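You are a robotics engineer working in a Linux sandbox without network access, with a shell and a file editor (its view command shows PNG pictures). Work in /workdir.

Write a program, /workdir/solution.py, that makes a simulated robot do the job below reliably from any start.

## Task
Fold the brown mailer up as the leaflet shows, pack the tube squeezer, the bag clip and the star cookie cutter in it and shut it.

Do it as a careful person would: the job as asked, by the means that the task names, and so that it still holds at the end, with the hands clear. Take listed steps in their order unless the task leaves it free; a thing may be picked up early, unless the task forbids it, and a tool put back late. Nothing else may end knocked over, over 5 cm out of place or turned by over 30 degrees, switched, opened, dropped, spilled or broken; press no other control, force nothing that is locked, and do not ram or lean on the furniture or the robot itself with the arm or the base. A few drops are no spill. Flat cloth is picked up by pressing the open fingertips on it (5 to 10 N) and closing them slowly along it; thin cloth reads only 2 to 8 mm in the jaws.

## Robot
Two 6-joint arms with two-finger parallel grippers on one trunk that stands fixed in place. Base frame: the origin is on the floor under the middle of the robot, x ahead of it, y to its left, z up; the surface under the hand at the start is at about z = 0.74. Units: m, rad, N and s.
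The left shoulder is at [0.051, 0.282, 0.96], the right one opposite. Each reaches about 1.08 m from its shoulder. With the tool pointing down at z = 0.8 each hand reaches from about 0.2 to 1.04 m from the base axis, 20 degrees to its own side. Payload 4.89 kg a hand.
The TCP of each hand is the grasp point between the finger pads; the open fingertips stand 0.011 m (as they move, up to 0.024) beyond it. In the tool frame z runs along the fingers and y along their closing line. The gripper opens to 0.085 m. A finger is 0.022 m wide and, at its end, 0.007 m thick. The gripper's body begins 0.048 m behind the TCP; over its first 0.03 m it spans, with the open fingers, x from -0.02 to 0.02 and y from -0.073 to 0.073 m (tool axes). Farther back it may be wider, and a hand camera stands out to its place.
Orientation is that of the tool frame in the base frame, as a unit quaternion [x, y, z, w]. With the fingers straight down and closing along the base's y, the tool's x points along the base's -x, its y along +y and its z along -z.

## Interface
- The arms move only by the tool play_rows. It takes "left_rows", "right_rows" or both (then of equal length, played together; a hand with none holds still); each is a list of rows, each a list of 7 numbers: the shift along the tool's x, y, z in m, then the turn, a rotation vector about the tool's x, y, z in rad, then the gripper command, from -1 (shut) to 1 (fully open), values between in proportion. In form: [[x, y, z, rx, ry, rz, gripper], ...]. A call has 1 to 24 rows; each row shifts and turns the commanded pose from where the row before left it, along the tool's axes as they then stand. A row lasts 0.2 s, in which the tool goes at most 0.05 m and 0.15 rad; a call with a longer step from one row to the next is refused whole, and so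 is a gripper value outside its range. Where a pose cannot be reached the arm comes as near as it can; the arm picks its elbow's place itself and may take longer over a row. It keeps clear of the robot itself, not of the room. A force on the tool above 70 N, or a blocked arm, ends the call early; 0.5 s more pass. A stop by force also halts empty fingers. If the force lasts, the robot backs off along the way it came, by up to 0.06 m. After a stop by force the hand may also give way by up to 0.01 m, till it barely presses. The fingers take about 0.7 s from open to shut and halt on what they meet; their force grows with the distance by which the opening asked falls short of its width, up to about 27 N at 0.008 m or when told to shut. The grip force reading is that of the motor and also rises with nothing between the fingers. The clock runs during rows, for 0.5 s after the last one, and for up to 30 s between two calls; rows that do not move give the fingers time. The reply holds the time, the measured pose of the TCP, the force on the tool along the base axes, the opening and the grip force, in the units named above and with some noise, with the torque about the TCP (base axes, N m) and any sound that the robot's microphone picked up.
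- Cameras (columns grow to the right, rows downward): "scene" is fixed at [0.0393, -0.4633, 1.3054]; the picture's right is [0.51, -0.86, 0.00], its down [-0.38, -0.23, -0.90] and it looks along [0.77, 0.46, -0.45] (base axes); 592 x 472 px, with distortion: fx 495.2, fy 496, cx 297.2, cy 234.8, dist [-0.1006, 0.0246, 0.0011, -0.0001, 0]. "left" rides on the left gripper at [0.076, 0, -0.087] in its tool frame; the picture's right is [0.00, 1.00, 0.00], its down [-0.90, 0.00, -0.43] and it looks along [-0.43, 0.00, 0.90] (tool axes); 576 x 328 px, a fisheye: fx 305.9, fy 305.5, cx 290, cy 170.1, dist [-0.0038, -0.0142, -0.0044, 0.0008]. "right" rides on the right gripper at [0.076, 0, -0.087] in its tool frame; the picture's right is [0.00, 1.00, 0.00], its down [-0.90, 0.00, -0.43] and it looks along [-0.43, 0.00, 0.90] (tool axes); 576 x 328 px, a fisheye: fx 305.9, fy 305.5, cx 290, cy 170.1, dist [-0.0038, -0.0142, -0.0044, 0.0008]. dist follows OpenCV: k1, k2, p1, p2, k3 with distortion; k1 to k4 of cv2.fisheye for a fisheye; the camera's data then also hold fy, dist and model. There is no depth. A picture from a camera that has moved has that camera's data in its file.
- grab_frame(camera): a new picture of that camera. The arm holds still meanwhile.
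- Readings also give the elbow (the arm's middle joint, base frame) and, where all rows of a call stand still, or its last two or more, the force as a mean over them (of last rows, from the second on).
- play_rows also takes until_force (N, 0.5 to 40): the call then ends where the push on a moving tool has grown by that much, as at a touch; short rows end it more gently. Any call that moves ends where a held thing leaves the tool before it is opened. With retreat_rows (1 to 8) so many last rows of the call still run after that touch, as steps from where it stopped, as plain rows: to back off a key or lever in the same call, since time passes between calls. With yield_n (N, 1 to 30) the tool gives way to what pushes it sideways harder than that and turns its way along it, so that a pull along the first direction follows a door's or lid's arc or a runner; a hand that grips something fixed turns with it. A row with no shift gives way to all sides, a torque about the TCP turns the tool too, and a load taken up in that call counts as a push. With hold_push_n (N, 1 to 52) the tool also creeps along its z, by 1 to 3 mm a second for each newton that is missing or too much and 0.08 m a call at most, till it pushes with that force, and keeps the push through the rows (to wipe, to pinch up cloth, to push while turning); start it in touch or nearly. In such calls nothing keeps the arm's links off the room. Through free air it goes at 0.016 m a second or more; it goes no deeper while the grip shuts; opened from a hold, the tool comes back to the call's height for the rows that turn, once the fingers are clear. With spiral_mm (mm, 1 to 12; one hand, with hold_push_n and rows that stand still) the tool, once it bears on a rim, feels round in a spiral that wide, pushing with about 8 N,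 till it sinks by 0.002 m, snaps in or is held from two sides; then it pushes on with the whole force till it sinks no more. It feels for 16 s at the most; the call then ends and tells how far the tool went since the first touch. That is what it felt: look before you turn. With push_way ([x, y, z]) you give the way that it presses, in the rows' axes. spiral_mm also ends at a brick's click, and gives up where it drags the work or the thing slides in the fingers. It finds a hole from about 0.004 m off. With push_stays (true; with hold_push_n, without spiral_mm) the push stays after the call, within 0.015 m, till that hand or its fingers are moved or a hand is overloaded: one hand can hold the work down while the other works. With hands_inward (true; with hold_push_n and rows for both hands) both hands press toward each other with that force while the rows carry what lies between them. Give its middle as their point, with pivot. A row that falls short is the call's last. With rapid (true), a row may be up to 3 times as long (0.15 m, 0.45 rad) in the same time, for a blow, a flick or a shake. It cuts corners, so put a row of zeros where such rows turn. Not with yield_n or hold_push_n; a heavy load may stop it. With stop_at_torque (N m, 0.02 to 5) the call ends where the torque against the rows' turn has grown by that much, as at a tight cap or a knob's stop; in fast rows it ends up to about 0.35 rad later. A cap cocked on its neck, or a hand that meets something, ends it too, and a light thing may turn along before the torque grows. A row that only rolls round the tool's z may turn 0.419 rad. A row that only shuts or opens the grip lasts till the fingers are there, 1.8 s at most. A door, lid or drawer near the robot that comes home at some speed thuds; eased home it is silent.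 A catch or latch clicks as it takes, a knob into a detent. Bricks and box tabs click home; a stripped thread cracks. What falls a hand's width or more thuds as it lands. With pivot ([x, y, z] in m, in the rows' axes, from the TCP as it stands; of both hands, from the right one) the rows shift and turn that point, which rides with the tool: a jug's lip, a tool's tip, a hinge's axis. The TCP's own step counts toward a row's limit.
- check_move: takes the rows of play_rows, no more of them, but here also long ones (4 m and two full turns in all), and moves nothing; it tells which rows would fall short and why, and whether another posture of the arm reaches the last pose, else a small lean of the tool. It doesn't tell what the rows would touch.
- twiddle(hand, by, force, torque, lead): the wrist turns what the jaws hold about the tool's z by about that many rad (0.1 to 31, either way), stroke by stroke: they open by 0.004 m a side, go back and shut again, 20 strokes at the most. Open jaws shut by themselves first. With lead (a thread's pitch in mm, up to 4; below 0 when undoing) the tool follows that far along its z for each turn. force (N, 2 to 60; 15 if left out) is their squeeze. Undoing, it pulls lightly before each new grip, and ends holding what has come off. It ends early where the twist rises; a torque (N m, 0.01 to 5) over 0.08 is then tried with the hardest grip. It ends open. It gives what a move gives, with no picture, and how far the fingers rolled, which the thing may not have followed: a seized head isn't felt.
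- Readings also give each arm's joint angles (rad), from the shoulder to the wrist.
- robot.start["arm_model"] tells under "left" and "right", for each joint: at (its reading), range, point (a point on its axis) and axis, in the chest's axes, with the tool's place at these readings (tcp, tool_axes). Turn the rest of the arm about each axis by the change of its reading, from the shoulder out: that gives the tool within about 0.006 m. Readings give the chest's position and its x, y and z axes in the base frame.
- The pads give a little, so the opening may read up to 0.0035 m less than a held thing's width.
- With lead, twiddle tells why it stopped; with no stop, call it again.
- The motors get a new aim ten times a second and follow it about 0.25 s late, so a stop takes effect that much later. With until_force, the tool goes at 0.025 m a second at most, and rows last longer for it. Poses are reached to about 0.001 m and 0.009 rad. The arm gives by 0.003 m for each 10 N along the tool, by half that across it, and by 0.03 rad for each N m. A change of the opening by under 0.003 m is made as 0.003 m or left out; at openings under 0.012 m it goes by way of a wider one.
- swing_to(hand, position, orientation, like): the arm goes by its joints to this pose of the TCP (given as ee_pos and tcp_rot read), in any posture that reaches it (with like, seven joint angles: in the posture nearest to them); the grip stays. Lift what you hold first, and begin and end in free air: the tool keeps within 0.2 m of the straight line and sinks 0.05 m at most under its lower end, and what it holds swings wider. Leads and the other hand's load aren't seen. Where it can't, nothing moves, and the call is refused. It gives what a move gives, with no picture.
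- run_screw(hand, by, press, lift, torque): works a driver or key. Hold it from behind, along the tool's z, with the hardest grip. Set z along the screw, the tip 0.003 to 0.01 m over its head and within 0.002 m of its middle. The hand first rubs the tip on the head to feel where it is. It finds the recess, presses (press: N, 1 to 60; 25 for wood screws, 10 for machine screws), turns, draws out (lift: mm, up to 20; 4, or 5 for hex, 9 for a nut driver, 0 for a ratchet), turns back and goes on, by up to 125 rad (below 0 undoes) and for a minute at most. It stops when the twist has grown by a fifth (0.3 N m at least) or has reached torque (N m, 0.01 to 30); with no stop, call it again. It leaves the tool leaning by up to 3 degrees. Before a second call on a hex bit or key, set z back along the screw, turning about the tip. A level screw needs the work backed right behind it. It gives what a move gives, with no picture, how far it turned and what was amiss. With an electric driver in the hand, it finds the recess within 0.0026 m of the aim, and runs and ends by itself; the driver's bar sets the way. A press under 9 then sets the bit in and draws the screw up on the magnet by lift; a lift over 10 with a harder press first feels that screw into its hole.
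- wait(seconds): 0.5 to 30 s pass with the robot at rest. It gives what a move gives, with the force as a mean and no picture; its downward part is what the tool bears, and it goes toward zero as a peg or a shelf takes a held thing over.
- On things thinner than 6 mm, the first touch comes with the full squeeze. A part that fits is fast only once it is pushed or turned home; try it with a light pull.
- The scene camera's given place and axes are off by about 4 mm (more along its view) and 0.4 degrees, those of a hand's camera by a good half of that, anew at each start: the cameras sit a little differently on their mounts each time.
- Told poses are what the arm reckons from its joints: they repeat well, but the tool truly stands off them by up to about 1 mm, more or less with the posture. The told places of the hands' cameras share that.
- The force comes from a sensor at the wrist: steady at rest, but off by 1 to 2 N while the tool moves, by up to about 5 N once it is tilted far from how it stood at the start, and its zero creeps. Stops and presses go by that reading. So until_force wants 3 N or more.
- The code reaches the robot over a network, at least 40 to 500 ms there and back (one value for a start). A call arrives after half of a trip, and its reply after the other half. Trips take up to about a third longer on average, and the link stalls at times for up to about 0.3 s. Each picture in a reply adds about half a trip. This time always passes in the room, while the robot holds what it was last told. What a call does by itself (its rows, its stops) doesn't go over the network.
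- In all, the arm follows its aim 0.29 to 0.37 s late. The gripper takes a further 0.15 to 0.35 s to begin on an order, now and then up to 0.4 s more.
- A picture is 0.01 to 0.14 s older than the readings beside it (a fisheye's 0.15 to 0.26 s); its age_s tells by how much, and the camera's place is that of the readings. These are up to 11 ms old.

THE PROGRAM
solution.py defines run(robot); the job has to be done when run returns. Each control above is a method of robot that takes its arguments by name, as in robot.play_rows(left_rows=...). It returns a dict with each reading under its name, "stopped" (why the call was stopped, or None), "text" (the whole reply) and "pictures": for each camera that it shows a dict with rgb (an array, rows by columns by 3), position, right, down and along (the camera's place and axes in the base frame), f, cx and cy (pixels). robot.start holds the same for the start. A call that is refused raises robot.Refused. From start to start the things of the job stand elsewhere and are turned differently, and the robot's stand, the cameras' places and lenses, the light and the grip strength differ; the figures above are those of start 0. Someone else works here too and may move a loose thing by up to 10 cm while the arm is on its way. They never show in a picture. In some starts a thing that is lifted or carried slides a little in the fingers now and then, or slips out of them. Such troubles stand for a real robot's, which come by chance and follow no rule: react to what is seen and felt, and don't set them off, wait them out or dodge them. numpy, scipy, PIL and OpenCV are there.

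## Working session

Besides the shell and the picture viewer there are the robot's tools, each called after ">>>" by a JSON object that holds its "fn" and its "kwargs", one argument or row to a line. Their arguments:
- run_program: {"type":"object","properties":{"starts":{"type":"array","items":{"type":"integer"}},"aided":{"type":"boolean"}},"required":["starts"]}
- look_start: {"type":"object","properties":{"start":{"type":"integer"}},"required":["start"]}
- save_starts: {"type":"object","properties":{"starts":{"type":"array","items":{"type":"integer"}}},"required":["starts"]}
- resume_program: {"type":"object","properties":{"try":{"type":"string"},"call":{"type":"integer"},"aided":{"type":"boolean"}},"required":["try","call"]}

Start 0 reads:
time_s: 0.0
left_ee_pos: [0.5409, 0.2556, 0.9917]
left_tcp_rot: [0.0, 1.0, 0.0, 0.001]
left_contact_force: [0.0, 0.0, 0.0]
left_torque: [0.0, 0.0, 0.0]
left_gripper_width: 0.0851
left_finger_force: 0.2
left_joint angles: [0.063, 0.066, 0.0, 1.899, 1.965, 1.571, 0.061]
left_elbow: [0.0871, 0.4109, 1.384]
right_ee_pos: [0.6018, -0.2442, 1.0418]
right_tcp_rot: [0.001, 1.0, -0.001, -0.001]
right_contact_force: [0.0, 0.0, 0.0]
right_torque: [0.0, 0.0, 0.0]
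right_gripper_width: 0.0851
right_finger_force: 0.1
right_joint angles: [0.077, 0.175, 0.0, 1.639, 1.812, 1.573, 0.077]
right_elbow: [0.1329, -0.4069, 1.3787]
chest position: [-0.0001, 0.0, 0.96]
chest axes: [[1.0, -0.0002, 0.0], [0.0002, 1.0, 0.0], [0.0, 0.0, 1.0]]
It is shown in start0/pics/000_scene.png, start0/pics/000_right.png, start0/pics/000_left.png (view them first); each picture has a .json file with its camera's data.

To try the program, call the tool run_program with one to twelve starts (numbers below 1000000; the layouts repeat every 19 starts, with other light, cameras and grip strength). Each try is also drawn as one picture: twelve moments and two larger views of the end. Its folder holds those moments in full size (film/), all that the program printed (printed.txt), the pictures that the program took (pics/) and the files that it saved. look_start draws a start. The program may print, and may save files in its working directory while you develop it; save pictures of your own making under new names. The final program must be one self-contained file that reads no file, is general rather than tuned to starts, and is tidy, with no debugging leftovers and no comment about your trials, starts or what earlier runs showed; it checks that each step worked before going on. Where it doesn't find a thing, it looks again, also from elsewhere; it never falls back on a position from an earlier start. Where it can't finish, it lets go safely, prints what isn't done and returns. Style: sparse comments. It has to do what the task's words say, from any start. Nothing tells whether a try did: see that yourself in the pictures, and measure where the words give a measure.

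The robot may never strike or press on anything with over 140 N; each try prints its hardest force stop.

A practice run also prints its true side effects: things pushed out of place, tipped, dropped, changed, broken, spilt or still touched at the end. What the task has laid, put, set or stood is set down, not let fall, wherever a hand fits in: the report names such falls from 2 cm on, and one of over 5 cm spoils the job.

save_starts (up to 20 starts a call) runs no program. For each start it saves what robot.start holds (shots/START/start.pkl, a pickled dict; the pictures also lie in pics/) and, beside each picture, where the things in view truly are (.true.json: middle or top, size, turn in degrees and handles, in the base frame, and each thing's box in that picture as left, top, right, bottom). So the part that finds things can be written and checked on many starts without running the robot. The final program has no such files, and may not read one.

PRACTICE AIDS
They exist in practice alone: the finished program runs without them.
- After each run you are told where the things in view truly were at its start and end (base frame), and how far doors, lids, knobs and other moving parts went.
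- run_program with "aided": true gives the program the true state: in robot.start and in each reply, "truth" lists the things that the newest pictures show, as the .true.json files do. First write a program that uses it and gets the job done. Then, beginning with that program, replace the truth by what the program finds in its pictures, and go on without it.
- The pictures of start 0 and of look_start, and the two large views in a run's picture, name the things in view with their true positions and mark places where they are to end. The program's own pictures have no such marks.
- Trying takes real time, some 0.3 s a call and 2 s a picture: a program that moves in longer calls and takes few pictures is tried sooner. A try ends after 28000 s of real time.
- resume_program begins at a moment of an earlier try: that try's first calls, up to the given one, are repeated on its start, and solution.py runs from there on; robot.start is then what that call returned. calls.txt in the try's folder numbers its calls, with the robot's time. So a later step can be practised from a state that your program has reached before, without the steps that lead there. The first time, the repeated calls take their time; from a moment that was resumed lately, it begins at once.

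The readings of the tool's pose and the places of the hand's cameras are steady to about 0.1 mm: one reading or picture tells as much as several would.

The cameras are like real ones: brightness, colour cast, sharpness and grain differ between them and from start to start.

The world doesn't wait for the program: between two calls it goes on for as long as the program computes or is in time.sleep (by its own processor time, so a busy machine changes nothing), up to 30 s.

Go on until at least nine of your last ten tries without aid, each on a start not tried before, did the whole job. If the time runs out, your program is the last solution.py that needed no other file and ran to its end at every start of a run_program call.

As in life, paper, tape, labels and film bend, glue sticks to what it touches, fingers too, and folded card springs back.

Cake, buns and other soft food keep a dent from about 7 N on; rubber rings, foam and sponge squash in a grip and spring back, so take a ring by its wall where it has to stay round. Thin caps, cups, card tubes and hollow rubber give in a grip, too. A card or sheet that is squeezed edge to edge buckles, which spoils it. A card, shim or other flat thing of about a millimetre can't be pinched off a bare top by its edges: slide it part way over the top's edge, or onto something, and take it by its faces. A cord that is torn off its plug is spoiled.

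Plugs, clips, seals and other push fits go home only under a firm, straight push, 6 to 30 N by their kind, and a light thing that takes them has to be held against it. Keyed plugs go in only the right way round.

```bash
cd /workdir; ls -laR . | head -50; cat start0/pics/*.json; nproc; python3 -c "import cv2, scipy, numpy; print(cv2.__version__, scipy.__version__, numpy.__version__)"
```

```text
.:
total 16
drwxr-xr-x  4 agent agent 4096 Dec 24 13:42 .
drwxr-xr-x 22 root  root  4096 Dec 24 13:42 ..
drwxr-xr-x  2 agent agent 4096 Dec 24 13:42 pics
drwxr-xr-x  3 agent agent 4096 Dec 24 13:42 start0

./pics:
total 8
drwxr-xr-x 2 agent agent 4096 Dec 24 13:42 .
drwxr-xr-x 4 agent agent 4096 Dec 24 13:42 ..

./start0:
total 12
drwxr-xr-x 3 agent agent 4096 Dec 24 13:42 .
drwxr-xr-x 4 agent agent 4096 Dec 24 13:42 ..
drwxr-xr-x 2 agent agent 4096 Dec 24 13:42 pics

./start0/pics:
total 988
drwxr-xr-x 2 agent agent   4096 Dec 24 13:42 .
drwxr-xr-x 3 agent agent   4096 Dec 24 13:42 ..
-rw-r--r-- 1 agent agent    275 Jan  1  1970 000_left.json
-rw-r--r-- 1 agent agent 298368 Jan  1  1970 000_left.png
-rw-r--r-- 1 agent agent    276 Jan  1  1970 000_right.json
-rw-r--r-- 1 agent agent 282456 Jan  1  1970 000_right.png
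-rw-r--r-- 1 agent agent    277 Jan  1  1970 000_scene.json
-rw-r--r-- 1 agent agent 405676 Jan  1  1970 000_scene.png
{"position": [0.4659, 0.2561, 1.0792], "right": [-0.0003, 1.0, -0.0011], "down": [0.9016, 0.0008, 0.4324], "along": [0.4324, -0.0009, -0.9016], "f": 305.9, "cx": 290.0, "cy": 170.1, "fy": 305.5, "dist": [-0.0038, -0.0142, -0.0044, 0.0008], "model": "fisheye", "age_s": 0.223}{"position": [0.5264, -0.2432, 1.1284], "right": [-0.0002, 1.0, -0.0015], "down": [0.9032, 0.0008, 0.4293], "along": [0.4293, -0.0013, -0.9032], "f": 305.9, "cx": 290.0, "cy": 170.1, "fy": 305.5, "dist": [-0.0038, -0.0142, -0.0044, 0.0008], "model": "fisheye", "age_s": 0.213}{"position": [0.0393, -0.4633, 1.3054], "right": [0.5105, -0.8599, 0.0], "down": [-0.3831, -0.2274, -0.8953], "along": [0.7698, 0.457, -0.4456], "f": 495.2, "cx": 297.2, "cy": 234.8, "fy": 496.0, "dist": [-0.1006, 0.0246, 0.0011, -0.0001, 0], "model": "radial", "age_s": 0.037}2
4.12.0 1.16.1 2.3.5
```

View /workdir/start0/pics/000_scene.png

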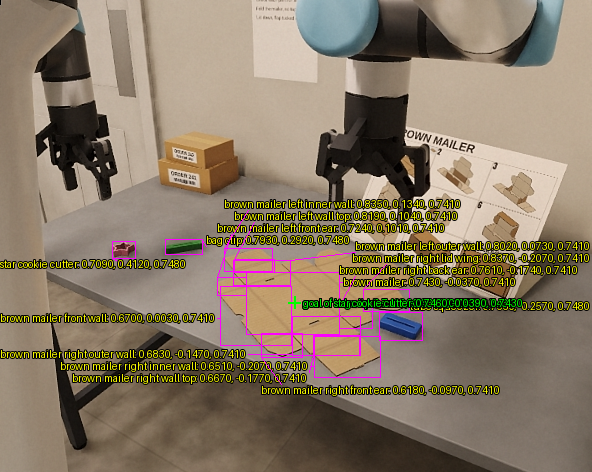

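View /workdir/start0/pics/000_right.png

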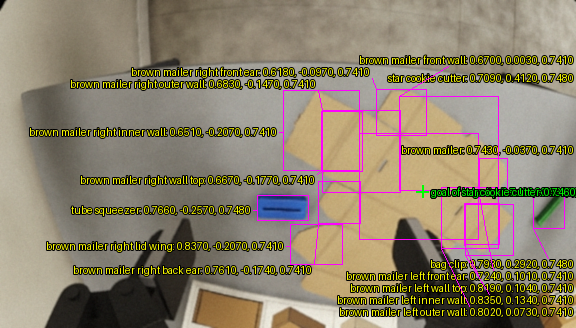

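View /workdir/start0/pics/000_left.png

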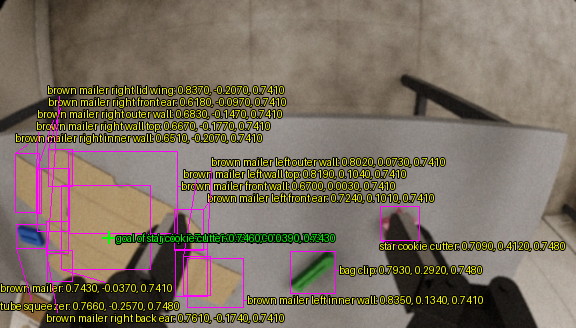

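>>> {"fn": "save_starts", "kwargs": {
  "starts": [0,1,2,3,4,5,6,7,8,9,10,11,12,13,14,15,16,17,18]
}}

```text
shots/0: start.pkl, pics/000_scene.true.json, pics/000_right.true.json, pics/000_left.true.json
shots/1: start.pkl, pics/000_scene.true.json, pics/000_right.true.json, pics/000_left.true.json
shots/2: start.pkl, pics/000_scene.true.json, pics/000_right.true.json, pics/000_left.true.json
shots/3: start.pkl, pics/000_scene.true.json, pics/000_right.true.json, pics/000_left.true.json
shots/4: start.pkl, pics/000_scene.true.json, pics/000_right.true.json, pics/000_left.true.json
shots/5: start.pkl, pics/000_scene.true.json, pics/000_right.true.json, pics/000_left.true.json
shots/6: start.pkl, pics/000_scene.true.json, pics/000_right.true.json, pics/000_left.true.json
shots/7: start.pkl, pics/000_scene.true.json, pics/000_right.true.json, pics/000_left.true.json
shots/8: start.pkl, pics/000_scene.true.json, pics/000_right.true.json, pics/000_left.true.json
shots/9: start.pkl, pics/000_scene.true.json, pics/000_right.true.json, pics/000_left.true.json
shots/10: start.pkl, pics/000_scene.true.json, pics/000_right.true.json, pics/000_left.true.json
shots/11: start.pkl, pics/000_scene.true.json, pics/000_right.true.json, pics/000_left.true.json
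shots/12: start.pkl, pics/000_scene.true.json, pics/000_right.true.json, pics/000_left.true.json
shots/13: start.pkl, pics/000_scene.true.json, pics/000_right.true.json, pics/000_left.true.json
shots/14: start.pkl, pics/000_scene.true.json, pics/000_right.true.json, pics/000_left.true.json
shots/15: start.pkl, pics/000_scene.true.json, pics/000_right.true.json, pics/000_left.true.json
shots/16: start.pkl, pics/000_scene.true.json, pics/000_right.true.json, pics/000_left.true.json
shots/17: start.pkl, pics/000_scene.true.json, pics/000_right.true.json, pics/000_left.true.json
shots/18: start.pkl, pics/000_scene.true.json, pics/000_right.true.json, pics/000_left.true.json
```

```bash
cd /workdir; ls shots/0 shots/0/pics; cat shots/0/pics/000_scene.true.json; echo; python3 -c "
import pickle
d=pickle.load(open('shots/0/start.pkl','rb'))
for k,v in d.items():
    if k=='pictures':
        for c,p in v.items(): print(c,{a:(b if a!='rgb' else b.shape) for a,b in p.items()})
    else: print(k,v)
"
```

```text
shots/0:
pics
start.pkl

shots/0/pics:
000_left.json
000_left.png
000_left.true.json
000_right.json
000_right.png
000_right.true.json
000_scene.json
000_scene.png
000_scene.true.json
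{"time_s": 0.0, "things": [{"name": "brown mailer", "centre": [0.743, -0.037, 0.741], "size": [0.186, 0.103, 0.003], "yaw": -118.0, "tilt": 0, "foot_top_z": [0.74, 0.743], "box": [246, 272, 339, 334]}, {"name": "tube squeezer", "centre": [0.766, -0.257, 0.748], "size": [0.072, 0.034, 0.016], "yaw": -93.0, "tilt": 0, "foot_top_z": [0.74, 0.756], "box": [379, 312, 422, 340]}, {"name": "brown mailer inside", "top": [0.746, -0.039, 0.743], "size": [0.142, 0.076], "yaw": -118.0}, {"name": "bag clip", "centre": [0.793, 0.292, 0.748], "size": [0.086, 0.022, 0.016], "yaw": -39.0, "tilt": 0, "foot_top_z": [0.74, 0.756], "box": [165, 239, 202, 254]}, {"name": "star cookie cutter", "centre": [0.709, 0.412, 0.748], "size": [0.053, 0.051, 0.016], "yaw": -161.0, "tilt": 0, "foot_top_z": [0.74, 0.756], "box": [112, 241, 135, 258]}, {"name": "brown mailer right inner wall", "centre": [0.651, -0.207, 0.741], "handles": [[0.64, -0.228, 0.741]], "moves": "turns", "axis": [-0.88, 0.48, 0.0], "pivot": [0.665, -0.18, 0.741], "now": -0.0, "shut_open": [90.0, 0.0], "box": [314, 336, 380, 377]}, {"name": "brown mailer right wall top", "centre": [0.667, -0.177, 0.741], "moves": "turns", "axis": [-0.88, 0.48, 0.0], "pivot": [0.668, -0.174, 0.741], "now": -0.0, "shut_open": [90.0, 0.0], "box": [313, 335, 359, 355]}, {"name": "brown mailer right outer wall", "centre": [0.683, -0.147, 0.741], "moves": "turns", "axis": [-0.88, 0.48, 0.0], "pivot": [0.698, -0.119, 0.741], "now": -0.0, "shut_open": [90.0, 0.0], "box": [292, 316, 360, 355]}, {"name": "brown mailer right front ear", "centre": [0.618, -0.097, 0.741], "handles": [[0.613, -0.114, 0.741]], "moves": "turns", "axis": [-0.88, 0.48, 0.0], "pivot": [0.626, -0.076, 0.741], "now": -0.0, "shut_open": [90.0, 0.0], "box": [261, 333, 302, 357]}, {"name":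 "brown mailer left front ear", "centre": [0.724, 0.101, 0.741], "handles": [[0.736, 0.114, 0.741]], "moves": "turns", "axis": [0.88, -0.48, 0.0], "pivot": [0.712, 0.082, 0.741], "now": -0.0, "shut_open": [90.0, 0.0], "box": [217, 277, 246, 295]}, {"name": "brown mailer right back ear", "centre": [0.761, -0.174, 0.741], "handles": [[0.75, -0.187, 0.741]], "moves": "turns", "axis": [-0.88, 0.48, 0.0], "pivot": [0.774, -0.156, 0.741], "now": 0.0, "shut_open": [90.0, 0.0], "box": [339, 306, 372, 328]}, {"name": "brown mailer front wall", "centre": [0.67, 0.003, 0.741], "moves": "turns", "axis": [0.48, 0.88, 0.0], "pivot": [0.697, -0.012, 0.741], "now": 0.0, "shut_open": [90.0, 0.0], "box": [220, 286, 291, 345]}, {"name": "brown mailer right lid wing", "centre": [0.837, -0.207, 0.741], "handles": [[0.835, -0.232, 0.741]], "moves": "turns", "axis": [-0.88, 0.48, 0.0], "pivot": [0.847, -0.186, 0.741], "now": 0.0, "shut_open": [90.0, 0.0], "box": [363, 289, 409, 311]}, {"name": "brown mailer left wall top", "centre": [0.819, 0.104, 0.741], "moves": "turns", "axis": [0.88, -0.48, 0.0], "pivot": [0.817, 0.101, 0.741], "now": -0.0, "shut_open": [90.0, 0.0], "box": [234, 259, 274, 272]}, {"name": "brown mailer left inner wall", "centre": [0.835, 0.134, 0.741], "handles": [[0.846, 0.154, 0.741]], "moves": "turns", "axis": [0.88, -0.48, 0.0], "pivot": [0.82, 0.107, 0.741], "now": -0.0, "shut_open": [90.0, 0.0], "box": [224, 248, 272, 271]}, {"name": "brown mailer left outer wall", "centre": [0.802, 0.073, 0.741], "moves": "turns", "axis": [0.88, -0.48, 0.0], "pivot": [0.787, 0.045, 0.741], "now": -0.0, "shut_open": [90.0, 0.0], "box": [233, 260, 290, 285]}]}
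stopped None
text time_s: 0.0
left_ee_pos: [0.5409, 0.2556, 0.9917]
left_tcp_rot: [0.0, 1.0, 0.0, 0.001]
left_contact_force: [0.0, 0.0, 0.0]
left_torque: [0.0, 0.0, 0.0]
left_gripper_width: 0.0851
left_finger_force: 0.2
left_joint angles: [0.063, 0.066, 0.0, 1.899, 1.965, 1.571, 0.061]
left_elbow: [0.0871, 0.4109, 1.384]
right_ee_pos: [0.6018, -0.2442, 1.0418]
right_tcp_rot: [0.001, 1.0, -0.001, -0.001]
right_contact_force: [0.0, 0.0, 0.0]
right_torque: [0.0, 0.0, 0.0]
right_gripper_width: 0.0851
right_finger_force: 0.1
right_joint angles: [0.077, 0.175, 0.0, 1.639, 1.812, 1.573, 0.077]
right_elbow: [0.1329, -0.4069, 1.3787]
chest position: [-0.0001, 0.0, 0.96]
chest axes: [[1.0, -0.0002, 0.0], [0.0002, 1.0, 0.0], [0.0, 0.0, 1.0]]
time_s 0.0
left_ee_pos [0.5409, 0.2556, 0.9917]
left_tcp_rot [0.0, 1.0, 0.0, 0.001]
left_contact_force [0.0, 0.0, 0.0]
left_torque [0.0, 0.0, 0.0]
left_gripper_width 0.0851
left_finger_force 0.2
left_joint angles [0.063, 0.066, 0.0, 1.899, 1.965, 1.571, 0.061]
left_elbow [0.0871, 0.4109, 1.384]
right_ee_pos [0.6018, -0.2442, 1.0418]
right_tcp_rot [0.001, 1.0, -0.001, -0.001]
right_contact_force [0.0, 0.0, 0.0]
right_torque [0.0, 0.0, 0.0]
right_gripper_width 0.0851
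right_finger_force 0.1
right_joint angles [0.077, 0.175, 0.0, 1.639, 1.812, 1.573, 0.077]
right_elbow [0.1329, -0.4069, 1.3787]
chest position [-0.0001, 0.0, 0.96]
chest axes [[1.0, -0.0002, 0.0], [0.0002, 1.0, 0.0], [0.0, 0.0, 1.0]]
scene {'position': array([ 0.0393, -0.4633,  1.3054]), 'right': array([ 0.5105, -0.8599,  0.    ]), 'down': array([-0.3831, -0.2274, -0.8953]), 'along': array([ 0.7698,  0.457 , -0.4456]), 'f': 495.2, 'cx': 297.2, 'cy': 234.8, 'fy': 496.0, 'dist': array([-1.006e-01,  2.460e-02,  1.100e-03, -1.000e-04,  0.000e+00]), 'model': 'radial', 'age_s': 0.037, 'rgb': (472, 592, 3)}
right {'position': array([ 0.5264, -0.2432,  1.1284]), 'right': array([-2.0e-04,  1.0e+00, -1.5e-03]), 'down': array([9.032e-01, 8.000e-04, 4.293e-01]), 'along': array([ 0.4293, -0.0013, -0.9032]), 'f': 305.9, 'cx': 290.0, 'cy': 170.1, 'fy': 305.5, 'dist': array([-0.0038, -0.0142, -0.0044,  0.0008]), 'model': 'fisheye', 'age_s': 0.213, 'rgb': (328, 576, 3)}
left {'position': array([0.4659, 0.2561, 1.0792]), 'right': array([-3.0e-04,  1.0e+00, -1.1e-03]), 'down': array([9.016e-01, 8.000e-04, 4.324e-01]), 'along': array([ 4.324e-01, -9.000e-04, -9.016e-01]), 'f': 305.9, 'cx': 290.0, 'cy': 170.1, 'fy': 305.5, 'dist': array([-0.0038, -0.0142, -0.0044,  0.0008]), 'model': 'fisheye', 'age_s': 0.223, 'rgb': (328, 576, 3)}
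arm_model {'left': {'at': [0.06213, 0.06562, 0.0, 1.89909, 1.96611, 1.5701, 0.06161], 'range': [[-2.96706, 2.96706], [-1.65806, 1.95477], [0.0, 0.0], [0.03491, 2.86234], [-1.15192, 4.76475], [-2.96706, 2.96706], [-3.05433, 3.05433]], 'point': [[0.06, 0.42, 0.0], [0.0514, 0.2823, 0.0], [0.0514, 0.2823, 0.0], [0.0874, 0.4113, 0.4241], [0.4487, 0.3888, 0.2736], [0.4408, 0.262, 0.2736], [0.5407, 0.2558, 0.1738]], 'axis': [[0.0, 0.0, -1.0], [0.0621, 0.9981, 0.0], [0.0, 0.0, 0.0], [0.0621, 0.9981, 0.0], [-0.0621, -0.9981, 0.0], [0.9981, -0.0621, 0.0013], [-0.0013, 0.0008, 1.0]], 'slides': [False, False, False, False, False, False, False], 'tcp': [0.5409, 0.2557, 0.0317], 'tool_axes': [[-1.0, 0.0005, -0.0013], [0.0005, 1.0, -0.0008], [0.0013, -0.0008, -1.0]]}, 'right': {'at': [0.07697, 0.17436, 0.0, 1.63939, 1.81165, 1.57167, 0.07767], 'range': [[-2.96706, 2.96706], [-1.65806, 1.95477], [0.0, 0.0], [0.03491, 2.86234], [-1.15192, 4.76475], [-2.96706, 2.96706], [-3.05433, 3.05433]], 'point': [[0.06, -0.42, 0.0], [0.0494, -0.2824, 0.0], [0.0494, -0.2824, 0.0], [0.133, -0.4074, 0.4186], [0.5123, -0.3781, 0.3242], [0.5026, -0.2515, 0.3242], [0.6021, -0.2439, 0.224]], 'axis': [[0.0, 0.0, 1.0], [-0.0768, 0.997, 0.0], [0.0, 0.0, 0.0], [-0.0768, 0.997, 0.0], [0.0768, -0.997, 0.0], [-0.997, -0.0768, 0.0022], [-0.0021, -0.0011, -1.0]], 'slides': [False, False, False, False, False, False, False], 'tcp': [0.6018, -0.2441, 0.082], 'tool_axes': [[-1.0, 0.0007, 0.0021], [0.0007, 1.0, -0.0011], [-0.0021, -0.0011, -1.0]]}}
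```

```bash
cd /workdir; mkdir -p w; python3 -c "
import cv2,numpy as np
ims=[cv2.imread(f'shots/{i}/pics/000_scene.png') for i in range(19)]
ims.append(ims[0]*0)
for n in range(0,20,6):
    s=ims[n:n+6]
    while len(s)<6: s.append(ims[0]*0)
    cv2.imwrite(f'w/m{n}.png',np.vstack([np.hstack(s[:3]),np.hstack(s[3:])]))
"
```

```text
(no output)
```

View /workdir/w/m0.png

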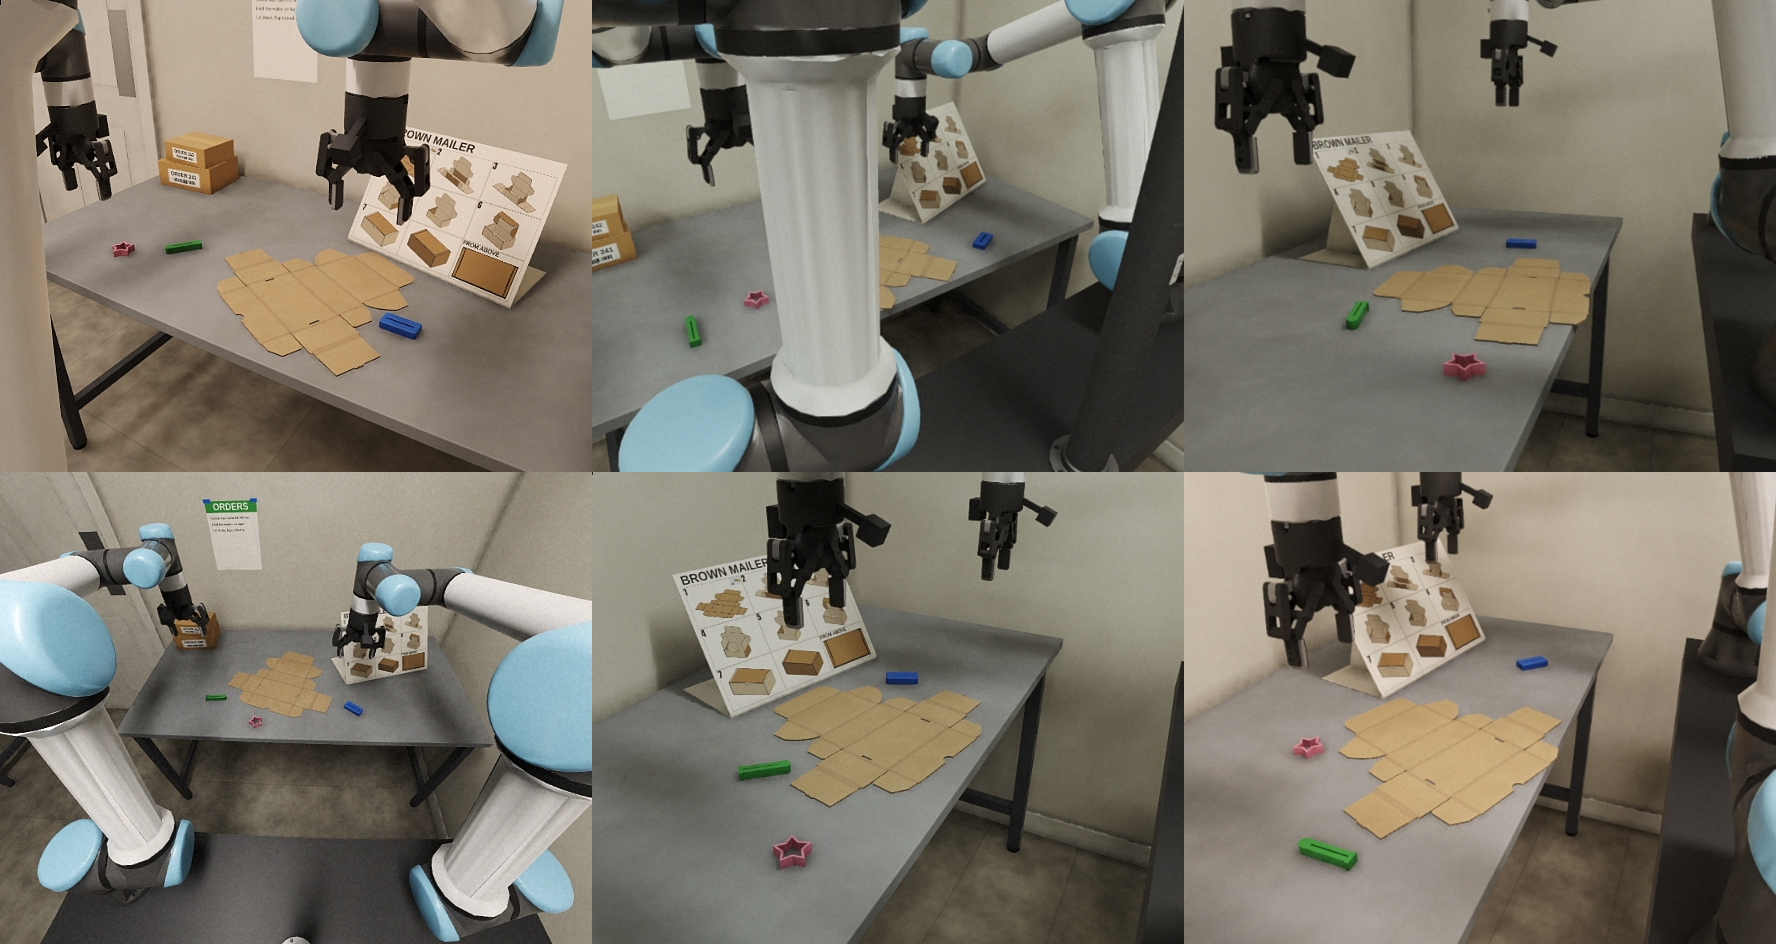

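View /workdir/w/m6.png

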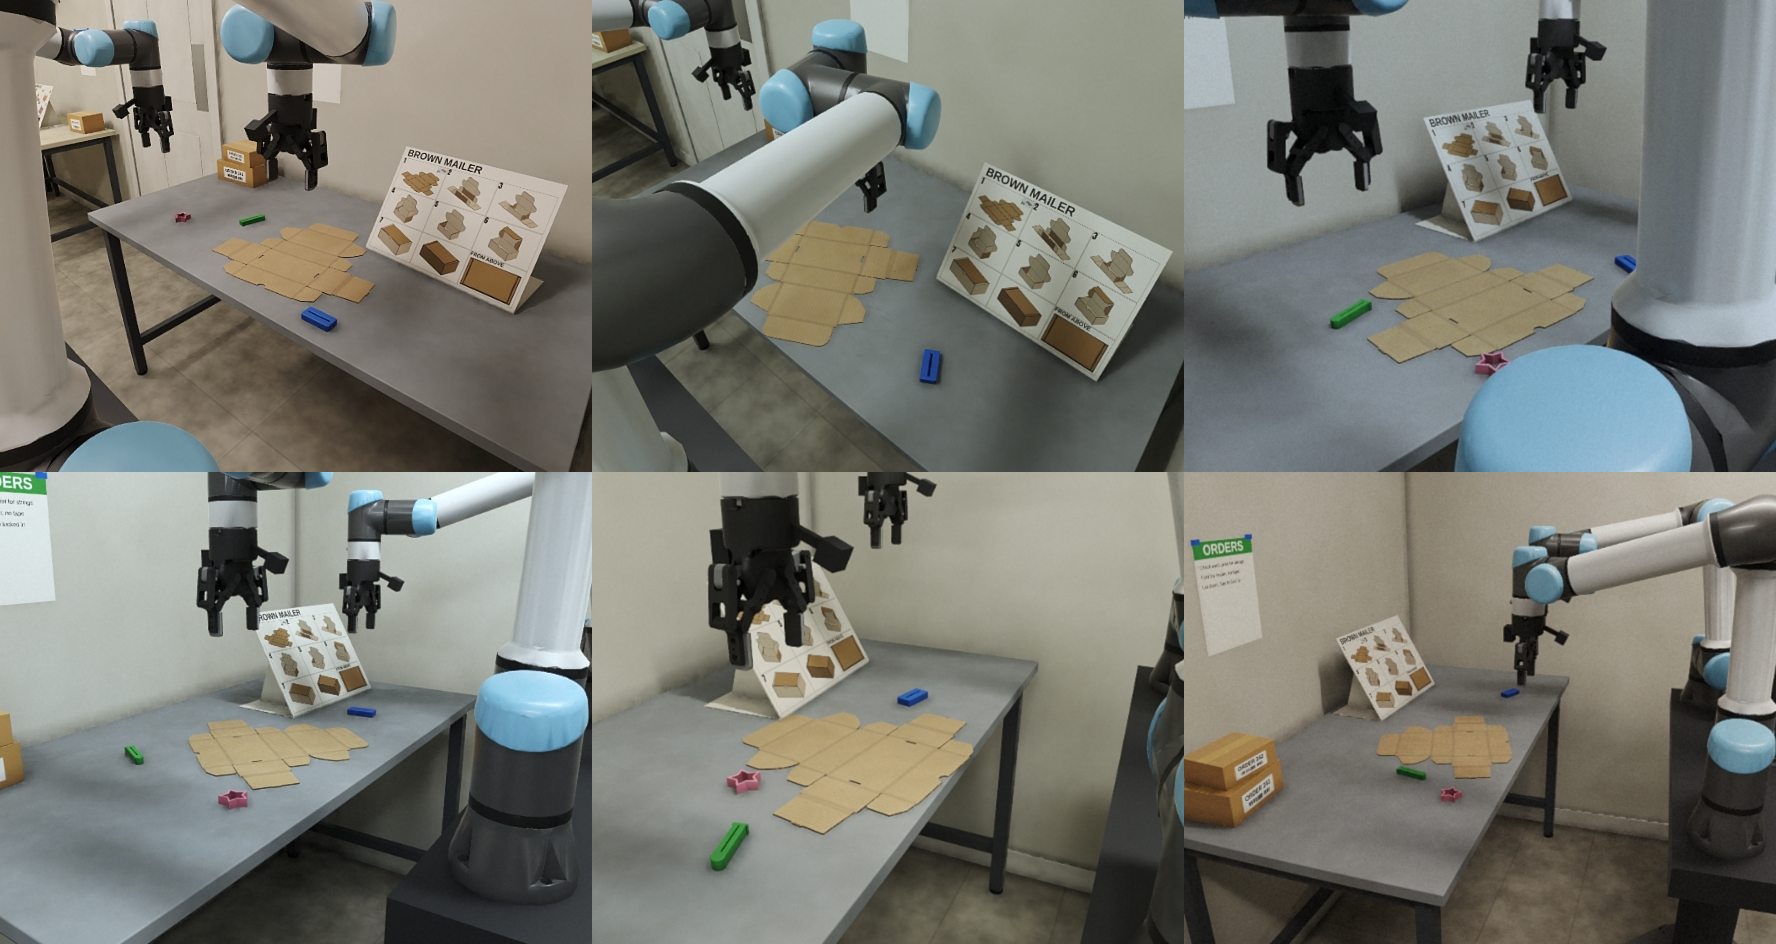

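View /workdir/w/m12.png

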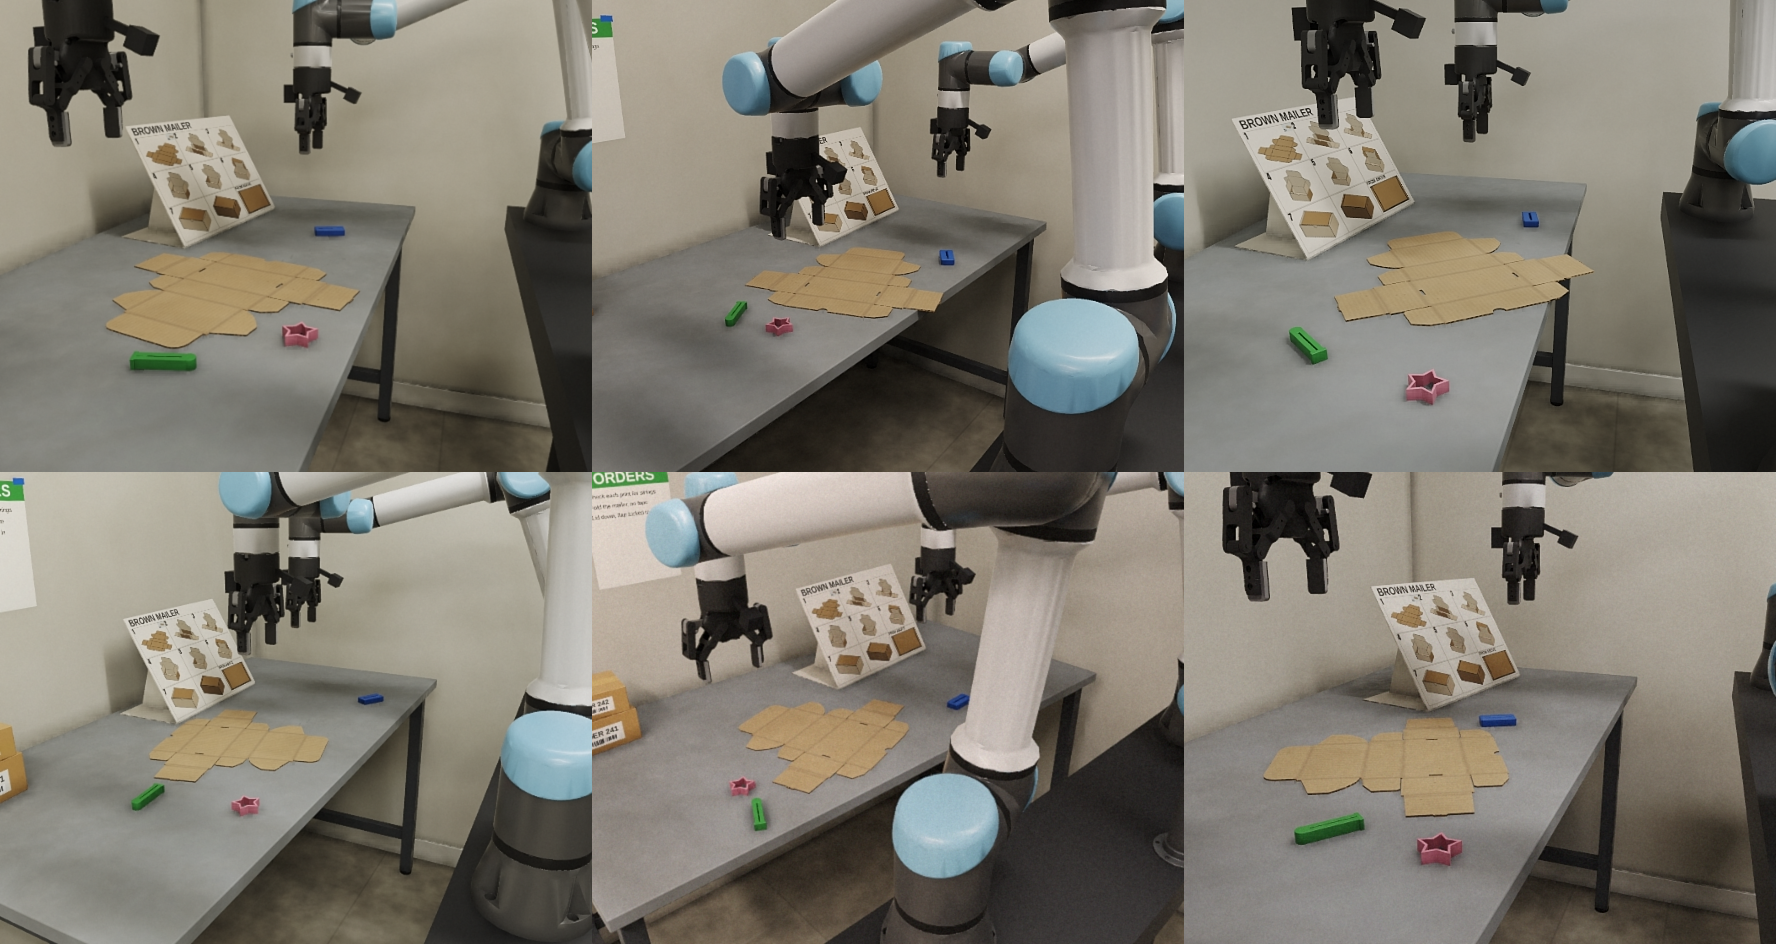

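```bash
cd /workdir; cat > w/tab.py <<'E'
import json,numpy as np,pickle
for i in range(19):
    T={}
    for c in ['scene','left','right']:
        for t in json.load(open(f'shots/{i}/pics/000_{c}.true.json'))['things']: T[t['name']]=t
    d=pickle.load(open(f'shots/{i}/start.pkl','rb'))
    print(i, 'chest',d['chest position'],d['chest axes'][0],'L',d['left_ee_pos'],'R',d['right_ee_pos'], 'cam',d['pictures']['scene']['position'])
    for n in ['brown mailer','brown mailer inside','tube squeezer','bag clip','star cookie cutter']:
        if n in T: t=T[n]; print('    ',n,t.get('centre',t.get('top')),t['size'],t['yaw'])
    if i==0: pass
    print('    other',[n for n in T if not n.startswith('brown') and n not in ['tube squeezer','bag clip','star cookie cutter']])
E
python3 w/tab.py
```

```text
0 chest [-0.0001, 0.0, 0.96] [1.0, -0.0002, 0.0] L [0.5409, 0.2556, 0.9917] R [0.6018, -0.2442, 1.0418] cam [ 0.0393 -0.4633  1.3054]
     brown mailer [0.743, -0.037, 0.741] [0.186, 0.103, 0.003] -118.0
     brown mailer inside [0.746, -0.039, 0.743] [0.142, 0.076] -118.0
     tube squeezer [0.766, -0.257, 0.748] [0.072, 0.034, 0.016] -93.0
     bag clip [0.793, 0.292, 0.748] [0.086, 0.022, 0.016] -39.0
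     star cookie cutter [0.709, 0.412, 0.748] [0.053, 0.051, 0.016] -161.0
    other []
1 chest [0.0, -0.0, 0.9599] [1.0, -0.0002, 0.0] L [0.5151, 0.2204, 1.0643] R [0.6329, -0.2387, 0.9769] cam [-0.2468  0.4125  1.3364]
     brown mailer [0.62, -0.101, 0.741] [0.186, 0.103, 0.003] 35.0
     brown mailer inside [0.617, -0.098, 0.743] [0.142, 0.076] 35.0
     tube squeezer [0.498, -0.389, 0.748] [0.072, 0.034, 0.016] -64.0
     bag clip [0.554, 0.353, 0.748] [0.086, 0.022, 0.016] 174.0
     star cookie cutter [0.583, 0.205, 0.748] [0.053, 0.051, 0.016] -36.0
    other []
2 chest [0.0, 0.0, 0.9601] [1.0, -0.0002, 0.0] L [0.6376, 0.4932, 1.018] R [0.5509, -0.1026, 1.0816] cam [0.2337 0.9851 1.0762]
     brown mailer [0.468, 0.055, 0.741] [0.186, 0.103, 0.003] -83.0
     brown mailer inside [0.472, 0.055, 0.743] [0.142, 0.076] -83.0
     tube squeezer [0.561, -0.269, 0.748] [0.072, 0.034, 0.016] -170.0
     bag clip [0.688, 0.27, 0.748] [0.086, 0.022, 0.016] -71.0
     star cookie cutter [0.464, 0.381, 0.748] [0.053, 0.051, 0.016] -159.0
    other ['stock carton']
3 chest [-0.0001, -0.0, 0.9601] [1.0, -0.0002, 0.0] L [0.6744, 0.3677, 1.0744] R [0.6153, -0.1533, 1.0445] cam [-0.0072  0.0023  1.5027]
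     brown mailer [0.754, 0.107, 0.741] [0.186, 0.103, 0.003] -109.0
     brown mailer inside [0.757, 0.106, 0.743] [0.142, 0.076] -109.0
     tube squeezer [0.659, -0.201, 0.748] [0.072, 0.034, 0.016] 51.0
     bag clip [0.699, 0.361, 0.748] [0.086, 0.022, 0.016] 95.0
     star cookie cutter [0.581, 0.178, 0.748] [0.053, 0.051, 0.016] 116.0
    other []
4 chest [0.0001, 0.0, 0.9601] [1.0, -0.0002, 0.0] L [0.601, 0.2108, 1.0625] R [0.5139, -0.2239, 1.0298] cam [0.2177 0.7407 1.2666]
     brown mailer [0.616, -0.037, 0.741] [0.186, 0.103, 0.003] -101.0
     brown mailer inside [0.62, -0.038, 0.743] [0.142, 0.076] -101.0
     tube squeezer [0.724, -0.266, 0.748] [0.072, 0.034, 0.016] 28.0
     bag clip [0.76, 0.167, 0.748] [0.086, 0.022, 0.016] 44.0
     star cookie cutter [0.602, 0.307, 0.748] [0.053, 0.051, 0.016] 109.0
    other []
5 chest [-0.0001, 0.0001, 0.9599] [1.0, -0.0002, 0.0] L [0.5893, 0.2928, 1.0159] R [0.6292, -0.1219, 1.0476] cam [0.2009 0.751  1.2443]
     brown mailer [0.494, 0.082, 0.741] [0.186, 0.103, 0.003] -110.0
     brown mailer inside [0.498, 0.081, 0.743] [0.142, 0.076] -110.0
     tube squeezer [0.51, -0.353, 0.748] [0.072, 0.034, 0.016] -133.0
     bag clip [0.578, 0.367, 0.748] [0.086, 0.022, 0.016] -178.0
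     star cookie cutter [0.771, 0.164, 0.748] [0.053, 0.051, 0.016] 139.0
    other ['leaflet']
6 chest [-0.0001, -0.0, 0.96] [1.0, -0.0002, 0.0] L [0.5684, 0.3596, 1.0266] R [0.5465, -0.1274, 1.0497] cam [ 0.0038 -0.6069  1.2949]
     brown mailer [0.696, 0.016, 0.741] [0.186, 0.103, 0.003] -83.0
     brown mailer inside [0.7, 0.017, 0.743] [0.142, 0.076] -83.0
     tube squeezer [0.569, -0.184, 0.748] [0.072, 0.034, 0.016] 91.0
     bag clip [0.828, 0.282, 0.748] [0.086, 0.022, 0.016] 165.0
     star cookie cutter [0.693, 0.47, 0.748] [0.053, 0.051, 0.016] -11.0
    other []
7 chest [0.0001, -0.0001, 0.9598] [1.0, 0.0, 0.0] L [0.6682, 0.3749, 1.0478] R [0.5382, -0.1551, 1.0819] cam [ 0.0714 -0.6475  1.6072]
     brown mailer [0.629, 0.033, 0.741] [0.186, 0.103, 0.003] 118.0
     brown mailer inside [0.625, 0.031, 0.743] [0.142, 0.076] 118.0
     tube squeezer [0.529, -0.361, 0.748] [0.072, 0.034, 0.016] -150.0
     bag clip [0.487, 0.233, 0.748] [0.086, 0.022, 0.016] -147.0
     star cookie cutter [0.487, 0.339, 0.748] [0.053, 0.051, 0.016] 162.0
    other ['stock carton']
8 chest [-0.0001, -0.0002, 0.96] [1.0, -0.0002, 0.0] L [0.548, 0.2684, 1.011] R [0.5893, -0.2314, 1.0644] cam [-0.0786  0.6185  1.2033]
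     brown mailer [0.548, -0.023, 0.741] [0.186, 0.103, 0.003] -93.0
     brown mailer inside [0.552, -0.024, 0.743] [0.142, 0.076] -93.0
     tube squeezer [0.465, -0.336, 0.748] [0.072, 0.034, 0.016] -26.0
     bag clip [0.684, 0.178, 0.748] [0.086, 0.022, 0.016] -75.0
     star cookie cutter [0.411, 0.117, 0.748] [0.053, 0.051, 0.016] 159.0
    other []
9 chest [-0.0, 0.0001, 0.9602] [1.0, -0.0002, 0.0] L [0.5292, 0.3562, 1.0497] R [0.5464, -0.1227, 0.9997] cam [-0.0587  1.0724  1.1601]
     brown mailer [0.701, 0.119, 0.741] [0.186, 0.103, 0.003] 143.0
     brown mailer inside [0.699, 0.116, 0.743] [0.142, 0.076] 143.0
     tube squeezer [0.616, -0.274, 0.748] [0.072, 0.034, 0.016] 8.0
     bag clip [0.861, 0.299, 0.748] [0.086, 0.022, 0.016] -26.0
     star cookie cutter [0.541, 0.358, 0.748] [0.053, 0.051, 0.016] -160.0
    other []
10 chest [0.0, -0.0001, 0.9599] [1.0, -0.0002, 0.0] L [0.5137, 0.3323, 1.022] R [0.6465, -0.233, 1.0758] cam [0.1578 0.8013 1.1833]
     brown mailer [0.528, 0.024, 0.741] [0.186, 0.103, 0.003] -97.0
     brown mailer inside [0.532, 0.023, 0.743] [0.142, 0.076] -97.0
     tube squeezer [0.598, -0.262, 0.748] [0.072, 0.034, 0.016] -103.0
     bag clip [0.601, 0.336, 0.748] [0.086, 0.022, 0.016] -73.0
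     star cookie cutter [0.688, 0.19, 0.748] [0.053, 0.051, 0.016] -95.0
    other ['leaflet']
11 chest [0.0002, 0.0002, 0.9601] [1.0, -0.0002, 0.0] L [0.5225, 0.2027, 1.0264] R [0.5761, -0.1928, 1.0563] cam [0.2339 1.4917 1.4246]
     brown mailer [0.731, -0.002, 0.741] [0.186, 0.103, 0.003] -70.0
     brown mailer inside [0.735, -0.001, 0.743] [0.142, 0.076] -70.0
     tube squeezer [0.733, -0.471, 0.748] [0.072, 0.034, 0.016] -116.0
     bag clip [0.812, 0.244, 0.748] [0.086, 0.022, 0.016] -11.0
     star cookie cutter [0.672, 0.323, 0.748] [0.053, 0.051, 0.016] -69.0
    other []
12 chest [-0.0002, 0.0001, 0.9601] [1.0, -0.0002, 0.0] L [0.7043, 0.3299, 1.0433] R [0.5782, -0.1676, 0.9756] cam [0.2898 0.8264 1.1021]
     brown mailer [0.67, -0.006, 0.741] [0.186, 0.103, 0.003] -9.0
     brown mailer inside [0.671, -0.002, 0.743] [0.142, 0.076] -9.0
     tube squeezer [0.583, -0.348, 0.748] [0.072, 0.034, 0.016] -159.0
     bag clip [0.635, 0.315, 0.748] [0.086, 0.022, 0.016] 16.0
     star cookie cutter [0.488, 0.187, 0.748] [0.053, 0.051, 0.016] -64.0
    other []
13 chest [0.0, 0.0, 0.9601] [1.0, -0.0002, 0.0] L [0.5713, 0.2571, 0.9867] R [0.5959, -0.2952, 0.9808] cam [-0.0711  0.9124  1.2813]
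     brown mailer [0.702, -0.001, 0.741] [0.186, 0.103, 0.003] -162.0
     brown mailer inside [0.704, -0.004, 0.743] [0.142, 0.076] -162.0
     tube squeezer [0.602, -0.3, 0.748] [0.072, 0.034, 0.016] -56.0
     bag clip [0.795, 0.231, 0.748] [0.086, 0.022, 0.016] -60.0
     star cookie cutter [0.684, 0.215, 0.748] [0.053, 0.051, 0.016] 73.0
    other []
14 chest [0.0, 0.0001, 0.96] [1.0, -0.0002, 0.0] L [0.5767, 0.1877, 1.0604] R [0.5238, -0.1984, 0.9801] cam [0.2642 0.7778 1.1393]
     brown mailer [0.5, -0.061, 0.741] [0.186, 0.103, 0.003] -141.0
     brown mailer inside [0.502, -0.064, 0.743] [0.142, 0.076] -141.0
     tube squeezer [0.458, -0.422, 0.748] [0.072, 0.034, 0.016] 104.0
     bag clip [0.661, 0.201, 0.748] [0.086, 0.022, 0.016] 145.0
     star cookie cutter [0.466, 0.251, 0.748] [0.053, 0.051, 0.016] -73.0
    other []
15 chest [0.0, 0.0001, 0.9602] [1.0, -0.0002, 0.0] L [0.5467, 0.2465, 1.0448] R [0.6612, -0.169, 1.0125] cam [0.0568 1.0744 1.2471]
     brown mailer [0.812, 0.021, 0.741] [0.186, 0.103, 0.003] 104.0
     brown mailer inside [0.808, 0.02, 0.743] [0.142, 0.076] 104.0
     tube squeezer [0.576, -0.439, 0.748] [0.072, 0.034, 0.016] 58.0
     bag clip [0.748, 0.333, 0.748] [0.086, 0.022, 0.016] -84.0
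     star cookie cutter [0.564, 0.279, 0.748] [0.053, 0.051, 0.016] 115.0
    other []
16 chest [0.0, -0.0, 0.96] [1.0, -0.0002, 0.0] L [0.5167, 0.4319, 1.0567] R [0.5532, -0.0902, 1.0301] cam [-0.2902  0.8292  1.4058]
     brown mailer [0.652, 0.1, 0.741] [0.186, 0.103, 0.003] -69.0
     brown mailer inside [0.655, 0.101, 0.743] [0.142, 0.076] -69.0
     tube squeezer [0.598, -0.244, 0.748] [0.072, 0.034, 0.016] 96.0
     bag clip [0.532, 0.409, 0.748] [0.086, 0.022, 0.016] 154.0
     star cookie cutter [0.636, 0.385, 0.748] [0.053, 0.051, 0.016] 50.0
    other []
17 chest [-0.0001, -0.0, 0.9598] [1.0, 0.0, 0.0] L [0.6427, 0.4581, 1.0482] R [0.5577, -0.0577, 1.0015] cam [0.2457 0.9341 1.0848]
     brown mailer [0.657, 0.11, 0.741] [0.186, 0.103, 0.003] -62.0
     brown mailer inside [0.661, 0.112, 0.743] [0.142, 0.076] -62.0
     tube squeezer [0.621, -0.107, 0.748] [0.072, 0.034, 0.016] 29.0
     bag clip [0.657, 0.408, 0.748] [0.086, 0.022, 0.016] -126.0
     star cookie cutter [0.509, 0.404, 0.748] [0.053, 0.051, 0.016] 161.0
    other []
18 chest [-0.0002, -0.0001, 0.9599] [1.0, -0.0002, 0.0] L [0.4983, 0.3813, 1.0506] R [0.6321, -0.1565, 0.9902] cam [0.3273 0.8104 1.2536]
     brown mailer [0.735, 0.143, 0.741] [0.186, 0.103, 0.003] 49.0
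     brown mailer inside [0.732, 0.145, 0.743] [0.142, 0.076] 49.0
     tube squeezer [0.71, -0.164, 0.748] [0.072, 0.034, 0.016] 0.0
     bag clip [0.721, 0.436, 0.748] [0.086, 0.022, 0.016] -168.0
     star cookie cutter [0.764, 0.368, 0.748] [0.053, 0.051, 0.016] 7.0
    other []
```

```bash
cd /workdir; cat > w/base.py <<'E'
import numpy as np, cv2, pickle, time
from scipy.spatial.transform import Rotation as Rot

def rv(v): return Rot.from_rotvec(np.asarray(v,float)).as_matrix()
def unit(v):
    v=np.asarray(v,float); return v/np.linalg.norm(v)
def frame(z,x):
    z=unit(z); x=np.asarray(x,float); x=unit(x-z*(x@z)); return np.column_stack([x,np.cross(z,x),z])
class Bot:
    def __init__(s,robot):
        s.r=robot; s.last=robot.start
        s.grip={h:float(np.clip(robot.start[h+'_gripper_width']/0.085*2-1,-1,1)) for h in('left','right')}
    def pose(s,h):
        return np.array(s.last[h+'_ee_pos'],float), Rot.from_quat(s.last[h+'_tcp_rot']).as_matrix()
    def rows(s,h,p,R,g=None,v=0.045,w=0.14):
        p0,R0=s.pose(h); g=s.grip[h] if g is None else g; s.grip[h]=g
        d=Rot.from_matrix(R0.T@R).as_rotvec()
        n=int(max(1,np.ceil(np.linalg.norm(p-p0)/v),np.ceil(np.linalg.norm(d)/w)))
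        return [[*( (R0@rv(d*i/n)).T@(p-p0)/n ),*(d/n),g] for i in range(n)]
    def go(s,h,p,R,g=None,**k):
        rows=[[float(x) for x in r] for r in s.rows(h,np.asarray(p,float),R,g)]
        for i in range(0,len(rows),24):
            s.last=s.r.play_rows(**{h+'_rows':rows[i:i+24]},**k)
        return s.last
E
cat w/base.py > solution.py; cat >> solution.py <<'E'
def run(robot):
    b=Bot(robot)
    for t in robot.start.get('truth',[]): print(t)
    print([a for a in dir(robot) if not a.startswith('_')])
    D=frame([0,0,-1],[-1,0,0])
    def snap(c,n):
        r=robot.grab_frame(camera=c); print(r['text']); pickle.dump(r,open(f'snap_{n}.pkl','wb'))
    r=b.go('left',[0.55,0.45,1.05],D); print(r['text'], r['pictures'].keys())
    # over the blank
    Rt=rv([0,0.44,0])@D
    r=b.go('right',[0.70,-0.05,1.0],Rt); print(r['text'])
    snap('right','a')
    Rt=rv([0,0,-0.49])@rv([0,0.3,0])@D
    r=b.go('right',[0.76,-0.05,0.92],Rt); print(r['text'])
    snap('right','b')
    Rt=rv([0,0,-0.3])@rv([0,-0.6,0])@D
    r=b.go('right',[0.82,-0.28,0.95],Rt); print(r['text'])
    snap('right','c')
    snap('scene','d')
    snap('left','e')
E
```

```text
(no output)
```

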